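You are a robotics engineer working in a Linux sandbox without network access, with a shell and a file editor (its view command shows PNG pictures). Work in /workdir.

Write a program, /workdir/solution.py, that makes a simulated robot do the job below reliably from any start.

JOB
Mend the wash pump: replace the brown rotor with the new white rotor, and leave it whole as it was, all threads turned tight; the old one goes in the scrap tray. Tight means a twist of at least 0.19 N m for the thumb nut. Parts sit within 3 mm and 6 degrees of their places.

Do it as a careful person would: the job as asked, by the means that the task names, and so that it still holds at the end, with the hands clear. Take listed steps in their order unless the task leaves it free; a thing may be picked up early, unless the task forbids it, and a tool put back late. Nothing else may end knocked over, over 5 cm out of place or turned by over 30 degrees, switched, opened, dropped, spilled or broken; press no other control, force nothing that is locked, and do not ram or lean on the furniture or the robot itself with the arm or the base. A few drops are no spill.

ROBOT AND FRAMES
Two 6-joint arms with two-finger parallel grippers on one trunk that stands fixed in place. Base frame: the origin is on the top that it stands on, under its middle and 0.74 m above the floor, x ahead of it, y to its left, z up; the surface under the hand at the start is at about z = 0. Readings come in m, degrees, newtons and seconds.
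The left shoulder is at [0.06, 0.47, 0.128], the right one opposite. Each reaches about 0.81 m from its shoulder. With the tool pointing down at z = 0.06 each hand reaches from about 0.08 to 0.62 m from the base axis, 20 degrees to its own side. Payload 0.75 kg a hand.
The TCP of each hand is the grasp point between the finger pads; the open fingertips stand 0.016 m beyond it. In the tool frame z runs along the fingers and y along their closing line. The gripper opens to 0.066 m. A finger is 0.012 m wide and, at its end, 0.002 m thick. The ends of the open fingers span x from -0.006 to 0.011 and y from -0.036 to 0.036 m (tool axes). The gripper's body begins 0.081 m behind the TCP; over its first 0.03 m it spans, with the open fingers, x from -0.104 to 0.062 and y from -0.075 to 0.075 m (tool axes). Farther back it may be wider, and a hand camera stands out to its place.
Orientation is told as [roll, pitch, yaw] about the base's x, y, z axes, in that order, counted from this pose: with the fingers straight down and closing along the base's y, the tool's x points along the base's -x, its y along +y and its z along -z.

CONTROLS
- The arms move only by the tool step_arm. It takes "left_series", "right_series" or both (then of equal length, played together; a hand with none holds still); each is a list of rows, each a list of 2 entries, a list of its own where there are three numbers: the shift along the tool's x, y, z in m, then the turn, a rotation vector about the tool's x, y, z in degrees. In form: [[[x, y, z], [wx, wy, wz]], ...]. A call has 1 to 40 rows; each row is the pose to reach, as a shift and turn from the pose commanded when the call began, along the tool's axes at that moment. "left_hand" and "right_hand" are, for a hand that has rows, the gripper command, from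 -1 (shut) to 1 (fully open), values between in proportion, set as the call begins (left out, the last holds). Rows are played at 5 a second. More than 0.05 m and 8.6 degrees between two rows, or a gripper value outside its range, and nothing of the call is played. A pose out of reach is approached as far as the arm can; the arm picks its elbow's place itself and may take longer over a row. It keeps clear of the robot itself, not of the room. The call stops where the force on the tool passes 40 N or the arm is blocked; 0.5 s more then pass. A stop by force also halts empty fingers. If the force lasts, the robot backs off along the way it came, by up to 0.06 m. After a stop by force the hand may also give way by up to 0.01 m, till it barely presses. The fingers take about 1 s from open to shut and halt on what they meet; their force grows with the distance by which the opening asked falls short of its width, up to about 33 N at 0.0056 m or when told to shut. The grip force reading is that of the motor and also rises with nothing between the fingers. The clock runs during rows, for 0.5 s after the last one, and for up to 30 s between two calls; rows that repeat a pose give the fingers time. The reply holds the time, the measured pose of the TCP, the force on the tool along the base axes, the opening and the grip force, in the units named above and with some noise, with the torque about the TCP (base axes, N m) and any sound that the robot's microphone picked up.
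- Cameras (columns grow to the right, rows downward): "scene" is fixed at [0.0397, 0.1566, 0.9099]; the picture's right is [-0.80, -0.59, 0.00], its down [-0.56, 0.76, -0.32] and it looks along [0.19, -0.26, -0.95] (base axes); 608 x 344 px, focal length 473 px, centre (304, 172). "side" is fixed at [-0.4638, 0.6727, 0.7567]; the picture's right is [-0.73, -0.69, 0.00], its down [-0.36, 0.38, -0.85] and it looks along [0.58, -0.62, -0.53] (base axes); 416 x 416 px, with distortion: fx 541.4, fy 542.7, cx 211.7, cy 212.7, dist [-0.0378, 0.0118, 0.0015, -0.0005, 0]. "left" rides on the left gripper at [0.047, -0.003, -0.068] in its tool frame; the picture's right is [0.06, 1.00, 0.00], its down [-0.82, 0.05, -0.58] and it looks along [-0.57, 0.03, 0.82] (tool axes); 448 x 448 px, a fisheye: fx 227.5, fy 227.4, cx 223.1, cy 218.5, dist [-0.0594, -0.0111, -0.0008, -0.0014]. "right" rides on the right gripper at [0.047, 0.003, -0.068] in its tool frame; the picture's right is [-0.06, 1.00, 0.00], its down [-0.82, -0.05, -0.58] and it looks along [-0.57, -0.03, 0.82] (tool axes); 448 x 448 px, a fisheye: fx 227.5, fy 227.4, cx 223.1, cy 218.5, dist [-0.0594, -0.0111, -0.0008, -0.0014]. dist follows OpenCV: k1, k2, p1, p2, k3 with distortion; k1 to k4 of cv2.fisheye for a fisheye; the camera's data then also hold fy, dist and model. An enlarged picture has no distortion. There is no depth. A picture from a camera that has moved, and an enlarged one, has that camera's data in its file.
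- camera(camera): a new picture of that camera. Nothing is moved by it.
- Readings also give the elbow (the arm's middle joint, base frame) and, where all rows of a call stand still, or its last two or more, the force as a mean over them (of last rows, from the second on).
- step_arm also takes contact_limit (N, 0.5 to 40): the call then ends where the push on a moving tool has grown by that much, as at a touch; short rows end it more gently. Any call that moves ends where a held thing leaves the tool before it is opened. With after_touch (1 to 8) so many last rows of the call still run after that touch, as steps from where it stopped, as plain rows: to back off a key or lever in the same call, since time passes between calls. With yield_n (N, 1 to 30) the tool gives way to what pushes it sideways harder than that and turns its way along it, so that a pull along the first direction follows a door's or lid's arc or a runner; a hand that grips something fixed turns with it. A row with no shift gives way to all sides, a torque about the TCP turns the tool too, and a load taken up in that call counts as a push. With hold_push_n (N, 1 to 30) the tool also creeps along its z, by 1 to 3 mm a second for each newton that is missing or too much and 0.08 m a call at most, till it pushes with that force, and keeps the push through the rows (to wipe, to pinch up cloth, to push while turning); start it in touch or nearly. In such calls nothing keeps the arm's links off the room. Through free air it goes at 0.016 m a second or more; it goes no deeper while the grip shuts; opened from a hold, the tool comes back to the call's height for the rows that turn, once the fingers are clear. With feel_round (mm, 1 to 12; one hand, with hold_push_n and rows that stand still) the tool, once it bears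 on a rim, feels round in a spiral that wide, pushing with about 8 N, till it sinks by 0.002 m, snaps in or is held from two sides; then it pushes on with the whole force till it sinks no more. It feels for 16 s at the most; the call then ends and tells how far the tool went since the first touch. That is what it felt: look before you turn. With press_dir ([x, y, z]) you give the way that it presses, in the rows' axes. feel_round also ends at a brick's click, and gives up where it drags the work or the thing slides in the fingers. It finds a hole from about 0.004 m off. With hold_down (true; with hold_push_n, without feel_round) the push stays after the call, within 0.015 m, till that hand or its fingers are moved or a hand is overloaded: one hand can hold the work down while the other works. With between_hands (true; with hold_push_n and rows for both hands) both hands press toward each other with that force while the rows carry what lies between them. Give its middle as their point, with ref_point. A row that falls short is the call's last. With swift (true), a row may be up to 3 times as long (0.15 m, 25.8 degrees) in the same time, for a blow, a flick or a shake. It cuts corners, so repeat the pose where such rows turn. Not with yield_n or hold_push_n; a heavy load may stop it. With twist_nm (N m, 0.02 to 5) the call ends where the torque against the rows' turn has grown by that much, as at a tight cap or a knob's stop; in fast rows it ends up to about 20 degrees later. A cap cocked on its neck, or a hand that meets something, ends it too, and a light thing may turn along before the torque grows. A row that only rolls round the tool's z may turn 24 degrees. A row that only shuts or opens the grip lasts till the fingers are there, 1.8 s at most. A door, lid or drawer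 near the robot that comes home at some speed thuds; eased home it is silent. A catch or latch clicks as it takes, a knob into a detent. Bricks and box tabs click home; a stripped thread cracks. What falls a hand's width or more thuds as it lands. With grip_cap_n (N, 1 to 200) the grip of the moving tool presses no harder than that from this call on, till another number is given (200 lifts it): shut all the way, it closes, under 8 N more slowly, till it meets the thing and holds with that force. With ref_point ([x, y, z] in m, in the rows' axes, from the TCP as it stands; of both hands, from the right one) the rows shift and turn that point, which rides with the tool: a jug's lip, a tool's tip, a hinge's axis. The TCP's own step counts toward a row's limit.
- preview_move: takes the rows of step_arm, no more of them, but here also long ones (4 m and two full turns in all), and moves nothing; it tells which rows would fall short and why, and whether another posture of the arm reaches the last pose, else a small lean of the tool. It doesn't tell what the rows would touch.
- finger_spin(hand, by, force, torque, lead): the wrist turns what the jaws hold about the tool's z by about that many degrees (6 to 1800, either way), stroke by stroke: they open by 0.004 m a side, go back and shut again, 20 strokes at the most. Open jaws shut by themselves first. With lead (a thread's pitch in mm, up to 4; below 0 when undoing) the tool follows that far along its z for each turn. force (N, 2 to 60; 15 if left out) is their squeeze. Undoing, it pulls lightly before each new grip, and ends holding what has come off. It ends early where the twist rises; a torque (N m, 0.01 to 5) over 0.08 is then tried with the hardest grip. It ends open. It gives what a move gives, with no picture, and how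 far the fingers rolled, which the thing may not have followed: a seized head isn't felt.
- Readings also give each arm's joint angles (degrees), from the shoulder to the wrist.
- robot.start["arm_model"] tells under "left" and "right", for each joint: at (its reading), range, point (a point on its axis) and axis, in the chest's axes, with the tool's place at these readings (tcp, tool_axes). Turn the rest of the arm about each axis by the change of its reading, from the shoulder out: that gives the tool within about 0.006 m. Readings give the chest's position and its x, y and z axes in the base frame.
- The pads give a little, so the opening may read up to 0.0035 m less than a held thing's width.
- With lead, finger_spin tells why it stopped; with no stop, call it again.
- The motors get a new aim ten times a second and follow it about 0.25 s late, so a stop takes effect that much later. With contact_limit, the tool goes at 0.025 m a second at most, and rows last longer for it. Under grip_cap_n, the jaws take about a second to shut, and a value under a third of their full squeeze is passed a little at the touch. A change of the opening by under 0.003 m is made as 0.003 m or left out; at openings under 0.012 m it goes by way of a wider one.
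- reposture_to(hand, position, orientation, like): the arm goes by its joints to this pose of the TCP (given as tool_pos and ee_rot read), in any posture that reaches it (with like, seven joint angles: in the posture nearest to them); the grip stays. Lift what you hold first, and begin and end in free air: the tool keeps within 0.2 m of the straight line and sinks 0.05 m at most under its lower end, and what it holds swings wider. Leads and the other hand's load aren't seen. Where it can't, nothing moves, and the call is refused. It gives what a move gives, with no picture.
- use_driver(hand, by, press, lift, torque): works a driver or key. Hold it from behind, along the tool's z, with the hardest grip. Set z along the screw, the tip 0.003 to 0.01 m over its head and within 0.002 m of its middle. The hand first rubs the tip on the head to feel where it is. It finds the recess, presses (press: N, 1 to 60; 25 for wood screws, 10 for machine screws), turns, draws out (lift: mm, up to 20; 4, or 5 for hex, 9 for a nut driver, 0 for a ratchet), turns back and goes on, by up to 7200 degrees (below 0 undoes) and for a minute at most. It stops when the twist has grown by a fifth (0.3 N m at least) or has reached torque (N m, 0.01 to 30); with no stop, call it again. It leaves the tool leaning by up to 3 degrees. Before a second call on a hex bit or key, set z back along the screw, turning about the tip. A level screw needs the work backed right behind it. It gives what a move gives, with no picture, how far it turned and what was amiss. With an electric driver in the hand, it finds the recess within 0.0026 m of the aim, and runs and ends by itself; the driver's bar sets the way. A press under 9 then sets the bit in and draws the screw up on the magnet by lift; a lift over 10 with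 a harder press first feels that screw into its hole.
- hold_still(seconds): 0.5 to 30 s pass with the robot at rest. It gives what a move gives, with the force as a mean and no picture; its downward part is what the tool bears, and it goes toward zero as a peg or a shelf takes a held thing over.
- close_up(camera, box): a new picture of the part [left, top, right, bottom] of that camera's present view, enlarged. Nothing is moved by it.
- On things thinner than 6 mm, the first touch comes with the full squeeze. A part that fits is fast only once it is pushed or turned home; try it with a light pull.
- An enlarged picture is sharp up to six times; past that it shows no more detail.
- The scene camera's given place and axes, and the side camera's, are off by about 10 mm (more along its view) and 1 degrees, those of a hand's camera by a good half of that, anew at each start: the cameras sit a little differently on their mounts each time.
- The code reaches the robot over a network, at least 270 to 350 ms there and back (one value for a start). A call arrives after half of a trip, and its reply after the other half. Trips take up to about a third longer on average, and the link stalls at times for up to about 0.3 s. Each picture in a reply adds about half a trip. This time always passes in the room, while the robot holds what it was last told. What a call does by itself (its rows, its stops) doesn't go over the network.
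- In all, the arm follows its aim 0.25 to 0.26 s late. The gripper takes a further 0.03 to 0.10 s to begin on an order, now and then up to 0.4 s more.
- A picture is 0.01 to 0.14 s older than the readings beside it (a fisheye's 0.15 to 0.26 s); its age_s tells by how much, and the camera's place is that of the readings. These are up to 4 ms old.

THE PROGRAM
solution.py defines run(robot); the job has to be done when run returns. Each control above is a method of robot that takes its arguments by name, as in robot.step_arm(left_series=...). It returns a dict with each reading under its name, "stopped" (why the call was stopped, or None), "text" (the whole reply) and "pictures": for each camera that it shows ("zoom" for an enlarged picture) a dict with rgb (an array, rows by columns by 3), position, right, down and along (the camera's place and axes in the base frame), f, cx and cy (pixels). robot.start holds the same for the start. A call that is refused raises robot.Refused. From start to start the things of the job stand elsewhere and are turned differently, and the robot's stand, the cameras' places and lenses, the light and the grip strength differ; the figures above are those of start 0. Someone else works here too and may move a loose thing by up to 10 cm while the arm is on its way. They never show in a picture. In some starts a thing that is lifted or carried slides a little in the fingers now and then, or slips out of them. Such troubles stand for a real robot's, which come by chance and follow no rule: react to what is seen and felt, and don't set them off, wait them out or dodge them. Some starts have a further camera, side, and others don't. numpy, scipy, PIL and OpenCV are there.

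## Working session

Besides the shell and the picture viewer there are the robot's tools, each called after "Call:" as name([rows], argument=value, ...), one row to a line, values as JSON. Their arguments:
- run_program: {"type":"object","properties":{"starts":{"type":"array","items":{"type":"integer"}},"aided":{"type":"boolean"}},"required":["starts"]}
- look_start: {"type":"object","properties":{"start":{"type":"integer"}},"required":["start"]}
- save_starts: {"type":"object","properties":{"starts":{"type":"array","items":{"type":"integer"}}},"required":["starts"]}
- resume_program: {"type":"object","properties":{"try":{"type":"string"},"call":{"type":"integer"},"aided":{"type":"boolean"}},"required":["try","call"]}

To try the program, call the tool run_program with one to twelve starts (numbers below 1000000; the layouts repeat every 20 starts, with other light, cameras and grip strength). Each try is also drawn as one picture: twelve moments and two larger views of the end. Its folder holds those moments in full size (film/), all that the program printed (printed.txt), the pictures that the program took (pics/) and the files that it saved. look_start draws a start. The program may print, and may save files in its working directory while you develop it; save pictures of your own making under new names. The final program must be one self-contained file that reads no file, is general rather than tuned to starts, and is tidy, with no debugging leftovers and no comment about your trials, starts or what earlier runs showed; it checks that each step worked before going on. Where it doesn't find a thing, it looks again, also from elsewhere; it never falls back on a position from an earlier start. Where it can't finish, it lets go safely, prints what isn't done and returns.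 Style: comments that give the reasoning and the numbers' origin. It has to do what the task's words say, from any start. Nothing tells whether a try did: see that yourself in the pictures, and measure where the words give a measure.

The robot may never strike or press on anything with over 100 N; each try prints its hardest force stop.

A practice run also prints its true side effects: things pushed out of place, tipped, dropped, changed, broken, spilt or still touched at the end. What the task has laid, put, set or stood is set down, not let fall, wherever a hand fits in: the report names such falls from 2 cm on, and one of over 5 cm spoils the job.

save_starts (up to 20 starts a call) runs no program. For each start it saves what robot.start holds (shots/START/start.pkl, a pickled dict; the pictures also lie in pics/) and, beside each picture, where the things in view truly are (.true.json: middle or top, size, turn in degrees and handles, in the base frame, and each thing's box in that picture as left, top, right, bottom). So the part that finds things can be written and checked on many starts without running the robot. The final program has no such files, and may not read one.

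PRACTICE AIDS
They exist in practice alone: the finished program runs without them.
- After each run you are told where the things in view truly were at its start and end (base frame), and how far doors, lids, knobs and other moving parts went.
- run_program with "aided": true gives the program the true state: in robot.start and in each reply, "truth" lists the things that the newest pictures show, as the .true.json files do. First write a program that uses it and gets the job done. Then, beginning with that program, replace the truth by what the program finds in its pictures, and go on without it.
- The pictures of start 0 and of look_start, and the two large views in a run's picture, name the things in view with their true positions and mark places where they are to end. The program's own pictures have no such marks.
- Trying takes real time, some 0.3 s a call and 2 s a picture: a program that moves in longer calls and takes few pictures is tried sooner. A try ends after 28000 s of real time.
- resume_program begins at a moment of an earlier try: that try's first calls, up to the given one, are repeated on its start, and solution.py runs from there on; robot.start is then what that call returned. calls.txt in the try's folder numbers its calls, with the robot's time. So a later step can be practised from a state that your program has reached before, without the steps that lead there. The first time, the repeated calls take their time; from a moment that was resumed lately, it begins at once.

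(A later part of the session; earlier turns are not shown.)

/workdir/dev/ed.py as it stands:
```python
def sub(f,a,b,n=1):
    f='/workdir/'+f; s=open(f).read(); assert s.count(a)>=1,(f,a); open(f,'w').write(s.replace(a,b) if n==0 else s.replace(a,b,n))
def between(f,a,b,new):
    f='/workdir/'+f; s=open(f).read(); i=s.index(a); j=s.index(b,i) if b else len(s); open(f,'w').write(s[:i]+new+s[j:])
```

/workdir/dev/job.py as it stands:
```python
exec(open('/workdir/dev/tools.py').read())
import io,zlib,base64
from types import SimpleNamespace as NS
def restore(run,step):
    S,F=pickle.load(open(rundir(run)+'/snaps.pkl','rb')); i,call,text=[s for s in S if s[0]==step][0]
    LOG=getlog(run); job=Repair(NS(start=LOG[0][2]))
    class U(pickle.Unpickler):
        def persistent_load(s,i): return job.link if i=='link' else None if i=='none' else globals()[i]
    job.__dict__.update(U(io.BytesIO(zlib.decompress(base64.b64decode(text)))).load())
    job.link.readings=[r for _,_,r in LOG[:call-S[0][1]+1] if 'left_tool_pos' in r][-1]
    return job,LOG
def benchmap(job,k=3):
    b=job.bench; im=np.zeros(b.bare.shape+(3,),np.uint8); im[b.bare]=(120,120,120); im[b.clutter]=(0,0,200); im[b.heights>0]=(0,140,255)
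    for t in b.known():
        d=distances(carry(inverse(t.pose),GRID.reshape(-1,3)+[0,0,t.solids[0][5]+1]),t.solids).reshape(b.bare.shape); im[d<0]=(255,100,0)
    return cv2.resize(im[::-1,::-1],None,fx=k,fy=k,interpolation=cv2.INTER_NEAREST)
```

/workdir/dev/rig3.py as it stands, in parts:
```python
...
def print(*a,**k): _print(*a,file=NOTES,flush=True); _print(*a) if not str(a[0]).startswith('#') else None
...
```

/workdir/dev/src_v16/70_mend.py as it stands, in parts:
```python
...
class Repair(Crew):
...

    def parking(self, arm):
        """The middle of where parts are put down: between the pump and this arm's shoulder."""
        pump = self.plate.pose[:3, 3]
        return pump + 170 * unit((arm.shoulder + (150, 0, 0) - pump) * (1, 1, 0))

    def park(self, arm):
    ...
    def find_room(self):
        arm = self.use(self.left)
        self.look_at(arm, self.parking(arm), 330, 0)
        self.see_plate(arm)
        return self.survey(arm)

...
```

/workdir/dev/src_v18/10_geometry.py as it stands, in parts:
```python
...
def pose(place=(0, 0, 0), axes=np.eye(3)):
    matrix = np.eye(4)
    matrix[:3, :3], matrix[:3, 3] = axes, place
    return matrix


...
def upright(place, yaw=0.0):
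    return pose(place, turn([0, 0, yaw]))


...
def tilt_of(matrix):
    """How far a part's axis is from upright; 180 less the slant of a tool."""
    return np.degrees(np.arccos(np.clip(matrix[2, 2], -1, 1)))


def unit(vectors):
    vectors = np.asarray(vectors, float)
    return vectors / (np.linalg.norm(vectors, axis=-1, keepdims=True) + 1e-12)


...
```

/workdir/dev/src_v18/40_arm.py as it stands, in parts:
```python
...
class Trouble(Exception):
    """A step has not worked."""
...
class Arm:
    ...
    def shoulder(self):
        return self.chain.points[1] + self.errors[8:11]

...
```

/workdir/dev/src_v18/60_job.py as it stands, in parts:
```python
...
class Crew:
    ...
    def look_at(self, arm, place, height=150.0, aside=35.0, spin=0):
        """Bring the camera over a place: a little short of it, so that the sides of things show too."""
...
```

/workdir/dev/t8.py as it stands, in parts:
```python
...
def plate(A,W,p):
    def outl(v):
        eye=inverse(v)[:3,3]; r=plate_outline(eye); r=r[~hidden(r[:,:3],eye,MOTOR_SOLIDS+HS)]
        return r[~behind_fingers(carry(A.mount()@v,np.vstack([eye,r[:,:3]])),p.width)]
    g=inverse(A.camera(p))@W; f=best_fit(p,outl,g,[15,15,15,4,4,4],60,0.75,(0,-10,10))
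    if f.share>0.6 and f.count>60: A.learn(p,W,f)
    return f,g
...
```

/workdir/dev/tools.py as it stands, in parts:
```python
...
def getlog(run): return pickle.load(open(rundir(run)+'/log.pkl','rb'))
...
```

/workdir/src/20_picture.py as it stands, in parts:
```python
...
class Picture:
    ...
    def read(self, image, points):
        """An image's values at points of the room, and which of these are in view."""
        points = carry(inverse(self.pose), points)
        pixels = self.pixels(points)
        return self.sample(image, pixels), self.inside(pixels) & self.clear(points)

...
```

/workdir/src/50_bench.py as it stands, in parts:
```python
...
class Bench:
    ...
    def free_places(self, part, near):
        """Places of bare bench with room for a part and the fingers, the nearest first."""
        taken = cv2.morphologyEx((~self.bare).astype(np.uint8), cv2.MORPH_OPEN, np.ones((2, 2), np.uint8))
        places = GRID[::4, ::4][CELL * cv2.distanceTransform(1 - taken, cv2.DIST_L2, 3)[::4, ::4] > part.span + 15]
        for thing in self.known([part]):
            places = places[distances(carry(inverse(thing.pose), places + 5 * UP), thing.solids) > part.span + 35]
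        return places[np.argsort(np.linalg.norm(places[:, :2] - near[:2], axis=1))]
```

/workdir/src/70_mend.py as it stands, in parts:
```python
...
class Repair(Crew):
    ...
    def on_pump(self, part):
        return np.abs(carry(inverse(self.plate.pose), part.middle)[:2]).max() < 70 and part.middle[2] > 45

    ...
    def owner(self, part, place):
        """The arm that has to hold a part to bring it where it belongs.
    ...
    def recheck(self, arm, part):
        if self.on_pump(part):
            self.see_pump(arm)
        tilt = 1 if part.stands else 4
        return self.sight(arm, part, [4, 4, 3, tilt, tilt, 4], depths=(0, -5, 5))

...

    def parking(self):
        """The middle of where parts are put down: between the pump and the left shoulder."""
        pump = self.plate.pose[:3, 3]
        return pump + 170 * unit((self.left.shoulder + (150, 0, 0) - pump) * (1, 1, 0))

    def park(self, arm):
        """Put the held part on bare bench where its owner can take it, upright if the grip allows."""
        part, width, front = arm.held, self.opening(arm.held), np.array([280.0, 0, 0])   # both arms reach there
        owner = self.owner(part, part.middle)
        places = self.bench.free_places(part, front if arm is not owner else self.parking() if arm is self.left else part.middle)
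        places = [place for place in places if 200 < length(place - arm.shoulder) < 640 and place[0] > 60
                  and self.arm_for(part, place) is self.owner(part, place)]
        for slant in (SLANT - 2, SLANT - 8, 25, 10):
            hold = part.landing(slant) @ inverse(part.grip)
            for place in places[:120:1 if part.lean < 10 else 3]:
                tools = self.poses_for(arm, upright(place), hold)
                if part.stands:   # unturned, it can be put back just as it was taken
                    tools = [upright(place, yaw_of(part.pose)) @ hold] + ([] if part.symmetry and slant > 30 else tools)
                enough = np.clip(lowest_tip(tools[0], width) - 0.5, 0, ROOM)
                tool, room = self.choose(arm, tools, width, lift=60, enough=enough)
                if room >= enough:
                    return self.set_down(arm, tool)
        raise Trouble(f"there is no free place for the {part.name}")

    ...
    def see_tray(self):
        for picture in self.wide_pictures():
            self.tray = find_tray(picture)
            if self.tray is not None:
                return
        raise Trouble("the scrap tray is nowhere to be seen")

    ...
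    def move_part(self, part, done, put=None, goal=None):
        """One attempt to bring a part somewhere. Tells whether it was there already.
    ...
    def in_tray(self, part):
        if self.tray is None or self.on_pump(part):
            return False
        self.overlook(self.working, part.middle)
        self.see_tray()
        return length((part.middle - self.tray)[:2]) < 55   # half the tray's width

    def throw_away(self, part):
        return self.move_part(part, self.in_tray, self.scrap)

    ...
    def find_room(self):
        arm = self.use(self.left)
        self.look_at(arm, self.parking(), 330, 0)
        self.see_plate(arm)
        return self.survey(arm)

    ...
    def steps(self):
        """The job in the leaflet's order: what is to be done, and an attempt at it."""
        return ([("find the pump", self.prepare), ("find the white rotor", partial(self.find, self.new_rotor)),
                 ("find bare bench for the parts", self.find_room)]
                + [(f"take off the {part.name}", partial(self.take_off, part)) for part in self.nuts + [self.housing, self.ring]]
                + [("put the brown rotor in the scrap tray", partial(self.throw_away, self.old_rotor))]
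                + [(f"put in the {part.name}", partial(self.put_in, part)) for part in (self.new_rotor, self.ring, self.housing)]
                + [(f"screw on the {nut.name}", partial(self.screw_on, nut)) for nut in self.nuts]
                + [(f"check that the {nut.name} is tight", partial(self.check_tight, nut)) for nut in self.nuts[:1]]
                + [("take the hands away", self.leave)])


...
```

```bash
cd /workdir; python - <<'EOF'
exec(open('dev/ed.py').read())
sub('src/70_mend.py','''    def parking(self):
        """The middle of where parts are put down: between the pump and the left shoulder."""
        pump = self.plate.pose[:3, 3]
        return pump + 170 * unit((self.left.shoulder + (150, 0, 0) - pump) * (1, 1, 0))
''','''    def parking(self, arm):
        """The middle of where an arm puts parts down: between the pump and its shoulder."""
        pump = self.plate.pose[:3, 3]
        return pump + 170 * unit((arm.shoulder + (150, 0, 0) - pump) * (1, 1, 0))
''')
sub('src/70_mend.py','''        owner = self.owner(part, part.middle)
        places = self.bench.free_places(part, front if arm is not owner else self.parking() if arm is self.left else part.middle)
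''','''        places = self.bench.free_places(part, self.parking(arm) if arm is self.owner(part, part.middle) else front)
''')
sub('src/70_mend.py','self.look_at(arm, self.parking(), 330, 0)','self.look_at(arm, self.parking(arm), 330, 0)')
sub('src/70_mend.py','''            if self.tray is not None:
                return
        raise Trouble("the scrap''','''            if self.tray is not None:
                return True
        raise Trouble("the scrap''')
sub('src/70_mend.py','''        if self.tray is None or self.on_pump(part):
            return False''','''        if self.on_pump(part):
            return False''')
sub('src/70_mend.py','return self.move_part(part, self.in_tray, self.scrap)','return self.move_part(part, self.in_tray, self.scrap, upright(self.tray))')
sub('src/70_mend.py','''("find bare bench for the parts", self.find_room)]''','''("find the scrap tray", self.see_tray), ("find bare bench for the parts", self.find_room)]''')
EOF
sed -n 9,56p runs/018_start21/notes.txt | cut -c1-220; echo; grep -B12 -A22 "fingers have lost\|come free" runs/018_start26/notes.txt | cut -c1-220 | head -120
```

```text
#51 t=94 STEP 3 take off the first thumb nut
#66 stroke 1 10 False 90.42 [-0.71 -0.56 10.18] -0.02
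#69 stroke 1 10 False 90.81 [-1.45 -0.32 11.07] -0.06
#72 stroke 1 23 False 91.62 [-1.2  -0.01 11.48] -0.08
#75 stroke 1 23 False 92.36 [-1.85 -0.22 11.5 ] -0.09
#79 stroke 1 23 False 93.24 [-0.99 -0.18 10.36] -0.07
#82 stroke 1 23 False 93.9 [ 0.1  -0.41 10.78] -0.06
#85 stroke 1 23 False 95.1 [-1.31 -0.18 10.67] -0.07
#88 stroke 1 23 False 95.23 [-0.43 -0.35 11.06] -0.02
#91 stroke 1 23 False 96.45 [ 0.21 -0.49 10.96] -0.05
#94 stroke 1 23 False 96.2 [ 0.02 -0.49 11.59] -0.04
#95 PLAN {('first thumb nut', 0): np.str_('top'), ('white rotor', 0): np.str_('carry'), ('second thumb nut', 0): np.str_('carry')}
#95 t=230 lift left first thumb nut
#101 INJECT first thumb nut top [230.39  84.45 130.21] 0.0
injected slip first thumb nuttop; trying again
#101 t=242 back_off left
#103 t=247 search first thumb nut
#103 t=247 identify left first thumb nut  
#111 identify first thumb nut [229.3   85.95 109.98] | t0 y-7 z102 0.75/0.89 c0.97/0.98 133
#126 STOP step_arm stopped in row 11 (left hand): the held thing left the tool; the commanded pose is now the measured one
the fingers have lost the first thumb nut; trying again
#126 t=302 back_off left
#144 stroke 1 23 False 95.85 [-0.8 -0.2 12.1] -0.02
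#147 stroke 1 23 False 95.99 [-0.63 -0.21 12.27] -0.02
#150 stroke 1 23 False 96.36 [ 0.28 -0.12 12.81] -0.05
#151 t=363 lift left first thumb nut
#154 t=367 park left
#166 t=395 STEP 4 take off the second thumb nut
#182 stroke 1 10 False 90.51 [ 0.41 -0.16 11.85] -0.08
#185 stroke 1 10 False 91.36 [-1.19 -0.25 12.68] -0.09
#189 stroke 1 23 False 91.76 [-0.   -0.38 11.08] -0.06
#192 stroke 1 23 False 92.9 [-0.36 -0.41 12.36] -0.05
#195 stroke 1 23 False 93.79 [-1.14 -0.59 12.64] -0.06
#198 stroke 1 23 False 94.58 [-0.34 -0.14 13.28] -0.04
#201 stroke 1 23 False 95.45 [-0.56 -0.31 12.7 ] -0.04
#204 stroke 1 23 False 95.99 [-1.3  -0.37 12.75] -0.01
#207 stroke 1 23 False 96.4 [-0.54 -0.21 13.25] -0.06
#208 t=528 lift left second thumb nut
#214 SOUND heard: thud
#216 INJECT second thumb nut carry [219.06  14.82 171.52] 0.0
injected slip second thumb nutcarry; trying again
#216 t=542 back_off left
#217 t=545 search second thumb nut
#217 t=545 identify left second thumb nut  
#226 t=561 identify left second thumb nut 
#232 identify second thumb nut [162.73 -71.56   7.86] | t7 y-180 z-0 0.80/0.97 c0.83/0.98 132 | t172 y180 z17 0.55/0.69 c1.00/0.98 63 | t85 y164 z12 0.51/0.46 c0.97/0.93 -9 | t87 y-165 z11 0.45/0.33 c0.98/1.00 -45
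#235 t=597 STEP 5 take off the housing
#248 t=628 lift left housing

#152 stroke 1 23 False 94.58 [-0.76  0.22 12.35] -0.13
#155 stroke 1 23 False 95.82 [ 1.01 -0.17 10.91] -0.09
#158 stroke 1 23 False 96.26 [ 0.42 -0.02 12.4 ] -0.04
#161 stroke 1 23 False 95.85 [-0.38  0.23 13.6 ] -0.08
#162 t=439 lift left second thumb nut
#168 INJECT second thumb nut top [205.34 -17.4  127.44] 0.0
injected slip second thumb nuttop; trying again
#168 t=450 back_off left
#170 t=456 search second thumb nut
#170 t=456 identify left second thumb nut  
#178 identify second thumb nut [205.1  -17.35 110.  ] | t0 y-9 z102 0.79/0.95 c0.94/0.95 151
#197 STOP step_arm stopped in row 16 (left hand): the held thing left the tool; the commanded pose is now the measured one
the fingers have lost the second thumb nut; trying again
#197 t=535 back_off left
#216 STOP step_arm stopped in row 11 (left hand): the held thing left the tool; the commanded pose is now the measured one
the fingers have lost the second thumb nut; trying again
#216 t=589 back_off left
#223 t=599 search second thumb nut
#223 t=599 identify left second thumb nut  
#229 identify second thumb nut [204.47 -27.11 103.51] | t1 y-5 z96 0.67/0.90 c0.95/0.92 115
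#246 t=659 lift left second thumb nut
the second thumb nut does not come free; trying again
#250 t=668 back_off left
#270 stroke 1 23 False 95.51 [-0.37  0.25 12.13] -0.04
#277 stroke 1 23 False 97.0 [ 0.28  0.07 11.83] -0.03
#282 stroke 1 23 False 97.31 [ 0.33  0.4  12.91] -0.1
#283 t=776 lift left second thumb nut
#286 t=780 park left
#298 t=809 STEP 5 take off the housing
#311 t=841 lift left housing
#314 t=847 park left
#325 t=874 STEP 6 take off the diffuser ring
#342 t=927 lift left diffuser ring
#345 t=931 park left
#356 t=956 STEP 7 put the brown rotor in the scrap tray
#373 t=1003 lift right brown rotor
#376 t=1009 scrap right
#394 t=1047 STEP 8 put in the white rotor
#397 check white rotor [112.78 -64.47 -31.65   0.43  -0.29   0.62]
#406 t=1086 lift right white rotor
#408 t=1089 seat right
#424 down white rotor [ 1.32  1.03 26.92  0.23  0.1   0.28]
#440 down white rotor [ 0.05 -0.12 23.07  0.12 -0.32 -0.29]
#443 down white rotor [ 0.74  1.08  0.28  0.26 -0.38 -0.38]
```

```bash
cd /workdir; cat dev/vf.py dev/lf.py; python - <<'EOF'
exec(open('/workdir/dev/job.py').read())
LOG=getlog('/workdir/runs/018_start26')
for n in range(160,252):
    name,k,r=LOG[n]
    f=r.get('note',{}).get('fits',[])
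    print(n,name,len(k.get('left_series',[])) or '',k.get('left_hand',''),r.get('left_width',''),np.array(r.get('left_tool_pos',[]))*1000,r.get('left_contact_force',''),(r.get('stopped') or '')[:40],[(x['name'][:6],round(x['share'],2),x['pose'][:3,3].round(1).tolist(),round(tilt_of(x['pose']))) for x in f[-1:]])
EOF
```

```text
# vf.py RUNDIR COLS SIZE n...  : pictures with their fits
exec(open('/workdir/dev/tools.py').read())
from types import SimpleNamespace as NS
LOG=getlog(sys.argv[1]); cols=int(sys.argv[2]); size=int(sys.argv[3]); I=[]
for n in sys.argv[4:]:
    n=int(n); note=LOG[n][2].get('note')
    p=logpic(LOG,n,note['side'] if note else 'scene'); fits=[NS(**f) for f in note['fits']] if note else []
    fits=sorted(fits,key=lambda f:-f.share)[:1]
    I.append(draw(p,fits,k=size/max(p.size),tag=f'{n} '+' '.join(f'{f.name[:12]} {f.share:.2f}' for f in fits)))
sheet(I,cols)
# list fits
exec(open('/workdir/dev/tools.py').read())
LOG=getlog(sys.argv[1]); a,b=int(sys.argv[2]),int(sys.argv[3])
for n in range(a,min(b,len(LOG))):
    note=LOG[n][2].get('note')
    if note:
        for f in sorted(note['fits'],key=lambda f:-f['share'])[:1]:
            if len(sys.argv)>4 and sys.argv[4] not in f['name']: continue
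            print(n,note['side'][0],f['name'][:16].ljust(16),'H' if f['held'] else ' ',f"{f['share']:.2f} {len(f['rows']):3d}",six(inverse(f['plate'])@f['pose']),'  d',gap(f['pose'],f['guess']))
160 step_arm 17 -1.0 0.024 [218.8 -18.9 118.6] [1.5, -2.7, -0.1]  []
161 close_up    []   [('second', 0.82, [205.8, -18.7, 95.8], 1)]
162 step_arm 6 -1.0 0.024 [218.8 -18.9 118.6] [1.6, -3.3, 1.8]  []
163 step_arm 5  0.024 [218.4 -18.5 128.6] [1.2, -2.7, -1.0]  []
164 step_arm 5  0.024 [218.1 -17.7 143.5] [-0.4, 1.8, -1.3]  []
165 close_up    []   [('second', 0.78, [205.3, -17.6, 120.4], 2)]
166 step_arm 6 0.48484848484848486 0.0488 [217.7 -18.3 145.8] [-1.5, 5.5, -2.6]  []
167 hold_still   0.0488 [218.2 -18.3 146.1] [-0.4, 1.9, -1.3]  []
168 step_arm 6 -1.0 0.0 [218.4 -18.3 146.5] [-0.1, 1.7, -0.9]  []
169 step_arm 6 0.09090909090909083 0.036 [218.1 -18.8 146.9] [0.3, -1.6, -0.1]  []
170 step_arm 9  0.036 [217.4 -18.1 189.1] [-2.6, 8.5, -3.5]  []
171 step_arm 6 1.0 0.066 [217.3 -18.2 191.4] [-2.7, 9.0, -3.7]  []
172 step_arm 20  0.066 [212.5  -3.2 230.4] [-2.3, 7.0, -3.9]  []
173 step_arm 7  0.066 [220.9 -24.8 208.1] [-4.2, 10.2, -3.7]  []
174 close_up    []   [('plate', 0.99, [206.3, 33.1, -0.2], 0)]
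175 close_up    []   [('motor', 1.0, [206.0, 33.1, -0.0], 0)]
176 close_up    []   [('second', 0.79, [205.1, -17.4, 102.0], 0)]
177 step_arm 14  0.066 [188.6 -20.6 202.4] [4.1, -11.6, 4.5]  []
178 close_up    []   [('second', 0.95, [204.1, -19.0, 99.4], 0)]
179 step_arm 14  0.066 [216.9 -25.5 206.5] [-0.9, -2.6, 3.0]  []
180 close_up    []   [('plate', 0.99, [205.8, 33.0, 0.2], 0)]
181 close_up    []   [('motor', 1.0, [206.0, 33.3, 0.0], 0)]
182 close_up    []   [('second', 0.77, [205.9, -18.9, 95.5], 1)]
183 step_arm 6 0.07272727272727275 0.0352 [216.9 -25.5 205. ] [-1.3, 1.1, 0.9]  []
184 step_arm 20  0.0352 [215.9 -20.6 200.1] [2.1, -7.0, 0.9]  []
185 step_arm 5  0.0352 [217.  -23.1 139.7] [3.0, -9.5, 1.6]  []
186 step_arm 23  0.0352 [218.1 -18.1 141.6] [1.1, 0.0, -0.4]  []
187 close_up    []   [('plate', 0.99, [205.7, 33.5, -0.0], 0)]
188 close_up    []   []
189 close_up    []   [('second', 0.82, [206.0, -18.9, 96.4], 1)]
190 step_arm 9  0.0352 [218.6 -19.5 118. ] [1.1, -2.9, 1.4]  []
191 step_arm 23  0.0352 [219.2 -19.9 120.2] [0.1, 0.2, 0.0]  []
192 step_arm 23  0.0352 [218.6 -18.1 111.7] [1.2, -3.4, -1.3]  []
193 step_arm 23  0.0352 [218.  -18.  114.4] [-0.1, -0.7, -2.3]  []
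194 step_arm 23  0.0352 [217.9 -19.6 119.3] [-2.1, 4.8, -1.2]  []
195 step_arm 23  0.0352 [219.2 -20.  118.7] [1.2, -6.4, 1.8]  []
196 step_arm 23  0.0352 [219.4 -18.2 115.3] [-1.7, 2.9, -1.8]  []
197 step_arm 18 -1.0 0.0 [203.5 -20.4 116.3] [-2.1, -0.5, -0.3] stopped in row 16 (left hand): the held  []
198 step_arm 6 0.09090909090909083 0.036 [204.1 -20.  116.3] [-1.8, 2.4, -1.4]  []
199 step_arm 9  0.036 [205.8 -18.3 156.2] [0.3, -3.3, -0.2]  []
200 step_arm 6 1.0 0.066 [206.2 -17.6 157. ] [-0.7, 2.8, -1.7]  []
201 step_arm 16  0.066 [222.3 -23.  204.7] [-1.0, 4.9, -1.5]  []
202 close_up    []   [('plate', 0.99, [206.0, 32.9, 0.0], 0)]
203 close_up    []   [('motor', 0.94, [206.0, 32.9, 0.0], 0)]
204 close_up    []   [('second', 0.76, [206.4, -19.3, 96.3], 1)]
205 step_arm 6 0.07272727272727275 0.0352 [222.8 -22.9 204.7] [-3.0, 6.1, -3.1]  []
206 step_arm 20  0.0352 [221.9 -19.3 201.7] [4.1, -12.3, 3.4]  []
207 step_arm 5  0.0352 [222.  -18.2 142.7] [4.1, -10.6, 1.8]  []
208 step_arm 23  0.0352 [221.6 -16.4 144.3] [0.5, -0.8, -0.6]  []
209 step_arm 23  0.0352 [221.1 -20.4 148.2] [-1.9, 5.2, -1.2]  []
210 step_arm 23  0.0352 [219.9 -20.6 145.9] [1.7, -5.0, 2.0]  []
211 close_up    []   [('plate', 0.99, [205.8, 33.4, -0.0], 0)]
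212 close_up    []   []
213 close_up    []   [('second', 0.84, [206.7, -19.5, 96.3], 1)]
214 step_arm 9  0.0352 [219.2 -17.2 116.4] [-1.3, 3.2, -0.1]  []
215 step_arm 23  0.0352 [219.7 -18.7 117. ] [0.0, -2.8, 1.2]  []
216 step_arm 18 -1.0 0.0 [228.  -12.9 117. ] [-2.0, 5.2, -0.8] stopped in row 11 (left hand): the held  []
217 step_arm 6 0.09090909090909083 0.036 [231.2 -11.8 117. ] [-1.2, 4.4, 0.2]  []
218 step_arm 9  0.036 [227.5 -12.1 151.9] [-0.3, 0.5, -1.4]  []
219 step_arm 6 1.0 0.066 [228.1 -12.6 155.6] [-2.3, 5.2, -1.6]  []
220 step_arm 7  0.066 [221.8 -25.1 200.7] [-2.5, 9.3, -4.4]  []
221 close_up    []   [('plate', 0.99, [206.3, 32.9, 0.1], 0)]
222 close_up    []   [('motor', 1.0, [206.0, 32.4, 0.0], 0)]
223 close_up    []   [('second', 0.12, [208.5, -20.8, 92.5], 1)]
224 step_arm 2  0.066 [221.3 -24.5 203.8] [-2.6, 11.0, -4.0]  []
225 close_up    []   [('plate', 0.99, [206.1, 33.1, -0.1], 0)]
226 close_up    []   [('motor', 0.43, [206.0, 32.2, 0.0], 0)]
227 close_up    []   [('second', 0.53, [204.0, -25.1, 103.1], 0)]
228 step_arm 14  0.066 [183.7 -33.  194.9] [3.2, -11.9, 2.7]  []
229 close_up    []   [('second', 0.9, [204.5, -27.6, 93.5], 2)]
230 step_arm 8  0.066 [216.4 -33.  197.9] [-4.2, 9.6, -3.7]  []
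231 close_up    []   [('plate', 0.97, [205.9, 33.2, -0.1], 0)]
232 close_up    []   [('motor', 0.95, [206.0, 32.5, 0.0], 0)]
233 close_up    []   [('second', 0.7, [204.9, -27.7, 92.2], 1)]
234 step_arm 6 0.07272727272727275 0.0352 [216.6 -33.5 198.1] [-1.7, 6.2, -1.9]  []
235 step_arm 11  0.0352 [214.5 -29.9 132.7] [3.7, -11.4, 1.0]  []
236 step_arm 23  0.0352 [214.2 -28.6 135.1] [0.7, -1.9, -0.6]  []
237 step_arm 23  0.0352 [216.6 -30.  140.7] [2.8, -7.6, 1.9]  []
238 close_up    []   [('plate', 0.97, [205.9, 33.4, 0.1], 0)]
239 close_up    []   [('motor', 1.0, [206.0, 32.5, 0.0], 0)]
240 close_up    []   [('second', 0.72, [204.5, -27.1, 93.9], 2)]
241 step_arm 7  0.0352 [216.2 -26.3 113.7] [-0.1, 3.3, -2.6]  []
242 step_arm 23  0.0352 [216.2 -28.4 117.1] [1.2, -5.6, -0.1]  []
243 step_arm 23  0.0352 [218.  -27.6 119.7] [1.6, -4.4, 1.5]  []
244 step_arm 23  0.0352 [217.4 -26.  116.1] [1.6, -7.0, 0.5]  []
245 step_arm 23  0.0352 [218.4 -27.3 116.7] [0.6, -0.3, -0.7]  []
246 step_arm 6 -1.0 0.0232 [218.2 -26.  117. ] [-0.6, 4.4, 0.1]  []
247 step_arm 5  0.0232 [217.2 -19.6 119.8] [-4.7, 13.8, -11.7]  []
248 step_arm 5  0.0232 [218.3 -23.9 118.1] [-2.2, 5.4, -0.8]  []
249 step_arm 6 0.07272727272727275 0.0352 [218.5 -26.1 118.2] [-1.3, 1.2, -1.5]  []
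250 step_arm 7  0.0352 [218.7 -26.3 143.1] [3.6, -7.9, 2.2]  []
251 step_arm 6 0.40000000000000013 0.0464 [217.9 -24.8 144.1] [-1.3, 4.9, -2.7]  []
```

```bash
cd /workdir; OMP_NUM_THREADS=1 python dev/vf.py /workdir/runs/018_start26 4 448 161 182 189 204 213 229 233 240; python - <<'EOF'
exec(open('/workdir/dev/job.py').read())
LOG=getlog('/workdir/runs/018_start26')
for n in (160,197,216): print(LOG[n][2]['text'][:700]); print(np.array(LOG[n][1]['left_series'])[[0,4,5,-1]].reshape(4,6)*[1000,1000,1000,1,1,1])
for n in range(160,290):
    for x in LOG[n][2].get('truth',[]):
        if 'nut' in x['name'] and 'centre' in x and x['centre'][2]>0.05: print(n,x['name'],x['centre'],x.get('tilt'),x.get('yaw'))
EOF
```

```text
clock: 436.1
left_tool_pos: [0.2188, -0.0189, 0.1186]
left_ee_rot: [3.0, 1.9, 79.6]
left_contact_force: [1.5, -2.7, -0.1]
left_torque: [0.05, -0.02, -0.08]
left_width: 0.024
left_grip_force: 33.1
left_joint angles: [70.6, 33.3, 0.0, 62.0, 3.6, 84.5, 149.8]
left_elbow: [0.1311, 0.2679, 0.3459]
right_tool_pos: [0.3005, -0.4654, 0.2392]
right_ee_rot: [2.6, -0.3, -5.1]
right_contact_force: [-0.7, 0.0, -0.4]
right_torque: [-0.04, 0.03, -0.01]
right_width: 0.066
right_grip_force: 0.1
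right_joint angles: [-1.1, -22.7, 0.0, 110.6, 2.6, 91.7, 4.1]
right_elbow: [-0.001, -0.4689, 0.4279]
left joints allow a turn about the tool's z of: [320.0, -20.0]
chest position: [0.0002, 0.0001, 0.1279]
chest axes: 
[[   0.      0.     -0.      0.      0.     -0.  ]
 [   0.      0.     -0.06    0.      0.    -22.96]
 [   0.      0.     -0.13    0.      0.    -45.92]
 [   0.      0.     -0.83    0.      0.   -298.45]]
clock: 534.9
left_tool_pos: [0.2035, -0.0204, 0.1163]
left_ee_rot: [0.6, 4.7, 14.3]
left_contact_force: [-2.1, -0.5, -0.3]
left_torque: [0.0, -0.03, 0.07]
left_width: 0.0
left_grip_force: 25.6
left_joint angles: [71.9, 33.5, 0.0, 62.2, 4.7, 85.2, 85.8]
left_elbow: [0.1271, 0.265, 0.3449]
right_tool_pos: [0.3005, -0.4654, 0.2392]
right_ee_rot: [2.6, -0.3, -5.1]
right_contact_force: [-0.1, 0.2, 0.4]
right_torque: [-0.03, 0.01, 0.0]
right_width: 0.066
right_grip_force: 0.0
right_joint angles: [-1.1, -22.7, 0.0, 110.6, 2.6, 91.7, 4.1]
right_elbow: [-0.001, -0.4689, 0.4279]
left joints allow a turn about the tool's z of: [260.0, -90.0]
chest position: [0.0002, 0.0001, 0.1279]
chest axes: [[1.0, 0
[[   0.      0.     -0.      0.      0.     -0.  ]
 [   0.      0.     -0.06    0.      0.    -21.42]
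 [   0.      0.     -0.12    0.      0.    -42.85]
 [   0.      0.     -0.83    0.      0.   -299.93]]
clock: 588.9
left_tool_pos: [0.228, -0.0129, 0.117]
left_ee_rot: [-3.1, -0.5, -90.5]
left_contact_force: [-2.0, 5.2, -0.8]
left_torque: [-0.02, -0.09, 0.1]
left_width: 0.0
left_grip_force: 26.1
left_joint angles: [69.6, 33.5, 0.0, 62.1, 3.1, 85.2, -21.2]
left_elbow: [0.135, 0.268, 0.345]
right_tool_pos: [0.3005, -0.4654, 0.2392]
right_ee_rot: [2.6, -0.3, -5.1]
right_contact_force: [0.2, -0.1, -0.4]
right_torque: [-0.03, -0.03, 0.03]
right_width: 0.066
right_grip_force: 0.1
right_joint angles: [-1.1, -22.7, 0.0, 110.6, 2.6, 91.7, 4.1]
right_elbow: [-0.001, -0.4689, 0.4279]
left joints allow a turn about the tool's z of: [150.0, -190.0]
chest position: [0.0002, 0.0001, 0.1279]
chest axes: [[1.
[[   0.      0.     -0.      0.      0.     -0.  ]
 [   0.      0.     -0.06    0.      0.    -21.43]
 [   0.      0.     -0.12    0.      0.    -42.87]
 [   0.      0.     -0.83    0.      0.   -300.08]]
160 thumb nut [0.22, -0.022, 0.103] 0 75.0
161 thumb nut [0.22, -0.022, 0.103] 0 76.0
162 thumb nut [0.22, -0.022, 0.103] 0 76.0
163 thumb nut [0.22, -0.021, 0.113] 0 76.0
164 thumb nut [0.22, -0.021, 0.128] 0 76.0
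165 thumb nut [0.22, -0.021, 0.128] 0 76.0
166 thumb nut [0.22, -0.022, 0.103] 0 73.0
167 thumb nut [0.22, -0.022, 0.103] 0 73.0
168 thumb nut [0.22, -0.022, 0.103] 0 73.0
169 thumb nut [0.22, -0.022, 0.103] 0 73.0
170 thumb nut [0.22, -0.022, 0.103] 0 73.0
171 thumb nut [0.22, -0.022, 0.103] 0 73.0
172 thumb nut [0.22, -0.022, 0.103] 0 73.0
173 thumb nut [0.22, -0.022, 0.103] 0 73.0
174 thumb nut [0.22, -0.022, 0.103] 0 73.0
175 thumb nut [0.22, -0.022, 0.103] 0 73.0
176 thumb nut [0.22, -0.022, 0.103] 0 73.0
177 thumb nut [0.22, -0.022, 0.103] 0 73.0
178 thumb nut [0.22, -0.022, 0.103] 0 73.0
179 thumb nut [0.22, -0.022, 0.103] 0 73.0
180 thumb nut [0.22, -0.022, 0.103] 0 73.0
181 thumb nut [0.22, -0.022, 0.103] 0 73.0
182 thumb nut [0.22, -0.022, 0.103] 0 73.0
183 thumb nut [0.22, -0.022, 0.103] 0 73.0
184 thumb nut [0.22, -0.022, 0.103] 0 73.0
185 thumb nut [0.22, -0.022, 0.103] 0 73.0
186 thumb nut [0.22, -0.022, 0.103] 0 73.0
187 thumb nut [0.22, -0.022, 0.103] 0 73.0
188 thumb nut [0.22, -0.022, 0.103] 0 73.0
189 thumb nut [0.22, -0.022, 0.103] 0 73.0
190 thumb nut [0.22, -0.022, 0.103] 0 73.0
191 thumb nut [0.22, -0.022, 0.103] 0 73.0
192 thumb nut [0.22, -0.022, 0.103] 0 73.0
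193 thumb nut [0.22, -0.022, 0.103] 0 73.0
194 thumb nut [0.22, -0.022, 0.103] 0 73.0
195 thumb nut [0.22, -0.022, 0.103] 0 73.0
196 thumb nut [0.22, -0.022, 0.103] 0 73.0
197 thumb nut [0.223, -0.022, 0.104] 2 74.0
198 thumb nut [0.221, -0.022, 0.103] 0 74.0
199 thumb nut [0.221, -0.022, 0.103] 0 74.0
200 thumb nut [0.221, -0.022, 0.103] 0 74.0
201 thumb nut [0.221, -0.022, 0.103] 0 74.0
202 thumb nut [0.221, -0.022, 0.103] 0 74.0
203 thumb nut [0.221, -0.022, 0.103] 0 74.0
204 thumb nut [0.221, -0.022, 0.103] 0 74.0
205 thumb nut [0.221, -0.022, 0.103] 0 74.0
206 thumb nut [0.221, -0.022, 0.103] 0 74.0
207 thumb nut [0.221, -0.022, 0.103] 0 74.0
208 thumb nut [0.221, -0.022, 0.103] 0 74.0
209 thumb nut [0.221, -0.022, 0.103] 0 74.0
210 thumb nut [0.221, -0.022, 0.103] 0 74.0
211 thumb nut [0.221, -0.022, 0.103] 0 74.0
212 thumb nut [0.221, -0.022, 0.103] 0 74.0
213 thumb nut [0.221, -0.022, 0.103] 0 74.0
214 thumb nut [0.221, -0.022, 0.103] 0 74.0
215 thumb nut [0.221, -0.022, 0.103] 0 74.0
216 thumb nut [0.219, -0.03, 0.1] 6 46.0
217 thumb nut [0.219, -0.03, 0.101] 6 58.0
218 thumb nut [0.219, -0.03, 0.101] 6 58.0
219 thumb nut [0.219, -0.03, 0.101] 6 58.0
220 thumb nut [0.219, -0.03, 0.101] 6 58.0
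221 thumb nut [0.219, -0.03, 0.101] 6 58.0
222 thumb nut [0.219, -0.03, 0.101] 6 58.0
223 thumb nut [0.219, -0.03, 0.101] 6 58.0
224 thumb nut [0.219, -0.03, 0.101] 6 58.0
225 thumb nut [0.219, -0.03, 0.101] 6 58.0
226 thumb nut [0.219, -0.03, 0.101] 6 58.0
227 thumb nut [0.219, -0.03, 0.101] 6 58.0
228 thumb nut [0.219, -0.03, 0.101] 6 58.0
229 thumb nut [0.219, -0.03, 0.101] 6 58.0
230 thumb nut [0.219, -0.03, 0.101] 6 58.0
231 thumb nut [0.219, -0.03, 0.101] 6 58.0
232 thumb nut [0.219, -0.03, 0.101] 6 58.0
233 thumb nut [0.219, -0.03, 0.101] 6 58.0
234 thumb nut [0.219, -0.03, 0.101] 6 58.0
235 thumb nut [0.219, -0.03, 0.101] 6 58.0
236 thumb nut [0.219, -0.03, 0.101] 6 58.0
237 thumb nut [0.219, -0.03, 0.101] 6 58.0
238 thumb nut [0.219, -0.03, 0.101] 6 58.0
239 thumb nut [0.219, -0.03, 0.101] 6 58.0
240 thumb nut [0.219, -0.03, 0.101] 6 58.0
241 thumb nut [0.219, -0.03, 0.101] 6 58.0
242 thumb nut [0.219, -0.03, 0.101] 6 58.0
243 thumb nut [0.219, -0.03, 0.101] 6 58.0
244 thumb nut [0.219, -0.03, 0.101] 6 58.0
245 thumb nut [0.219, -0.03, 0.101] 6 58.0
246 thumb nut [0.219, -0.03, 0.101] 5 59.0
247 thumb nut [0.219, -0.023, 0.103] 1 61.0
248 thumb nut [0.22, -0.027, 0.102] 3 62.0
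249 thumb nut [0.22, -0.022, 0.103] 0 64.0
250 thumb nut [0.22, -0.022, 0.103] 0 64.0
251 thumb nut [0.22, -0.022, 0.103] 0 64.0
252 thumb nut [0.22, -0.022, 0.103] 0 64.0
253 thumb nut [0.22, -0.022, 0.103] 0 64.0
254 thumb nut [0.22, -0.022, 0.103] 0 64.0
255 thumb nut [0.22, -0.022, 0.103] 0 64.0
256 thumb nut [0.22, -0.022, 0.103] 0 64.0
257 thumb nut [0.22, -0.022, 0.103] 0 64.0
258 thumb nut [0.22, -0.022, 0.103] 0 64.0
259 thumb nut [0.22, -0.022, 0.103] 0 64.0
260 thumb nut [0.22, -0.022, 0.103] 0 64.0
261 thumb nut [0.22, -0.022, 0.103] 0 64.0
262 thumb nut [0.22, -0.022, 0.103] 0 64.0
263 thumb nut [0.22, -0.022, 0.103] 0 64.0
264 thumb nut [0.22, -0.022, 0.103] 0 64.0
265 thumb nut [0.22, -0.022, 0.103] 0 64.0
266 thumb nut [0.22, -0.022, 0.103] 0 64.0
267 thumb nut [0.22, -0.022, 0.103] 0 64.0
268 thumb nut [0.22, -0.022, 0.103] 0 64.0
269 thumb nut [0.219, -0.023, 0.103] 0 3.0
270 thumb nut [0.219, -0.023, 0.103] 0 3.0
271 thumb nut [0.219, -0.023, 0.103] 0 3.0
272 thumb nut [0.219, -0.023, 0.103] 0 3.0
273 thumb nut [0.219, -0.023, 0.103] 0 3.0
274 thumb nut [0.219, -0.023, 0.103] 0 3.0
275 thumb nut [0.219, -0.023, 0.103] 0 3.0
276 thumb nut [0.219, -0.022, 0.104] 0 -57.0
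277 thumb nut [0.219, -0.022, 0.104] 0 -56.0
278 thumb nut [0.219, -0.022, 0.103] 0 -57.0
279 thumb nut [0.219, -0.022, 0.103] 0 -57.0
280 thumb nut [0.219, -0.022, 0.103] 0 -57.0
281 thumb nut [0.22, -0.022, 0.105] 0 -120.0
282 thumb nut [0.22, -0.022, 0.104] 0 -120.0
283 thumb nut [0.22, -0.022, 0.104] 0 -120.0
284 thumb nut [0.219, -0.02, 0.11] 0 -119.0
285 thumb nut [0.22, -0.02, 0.128] 0 -119.0
286 thumb nut [0.22, -0.02, 0.128] 0 -119.0
```

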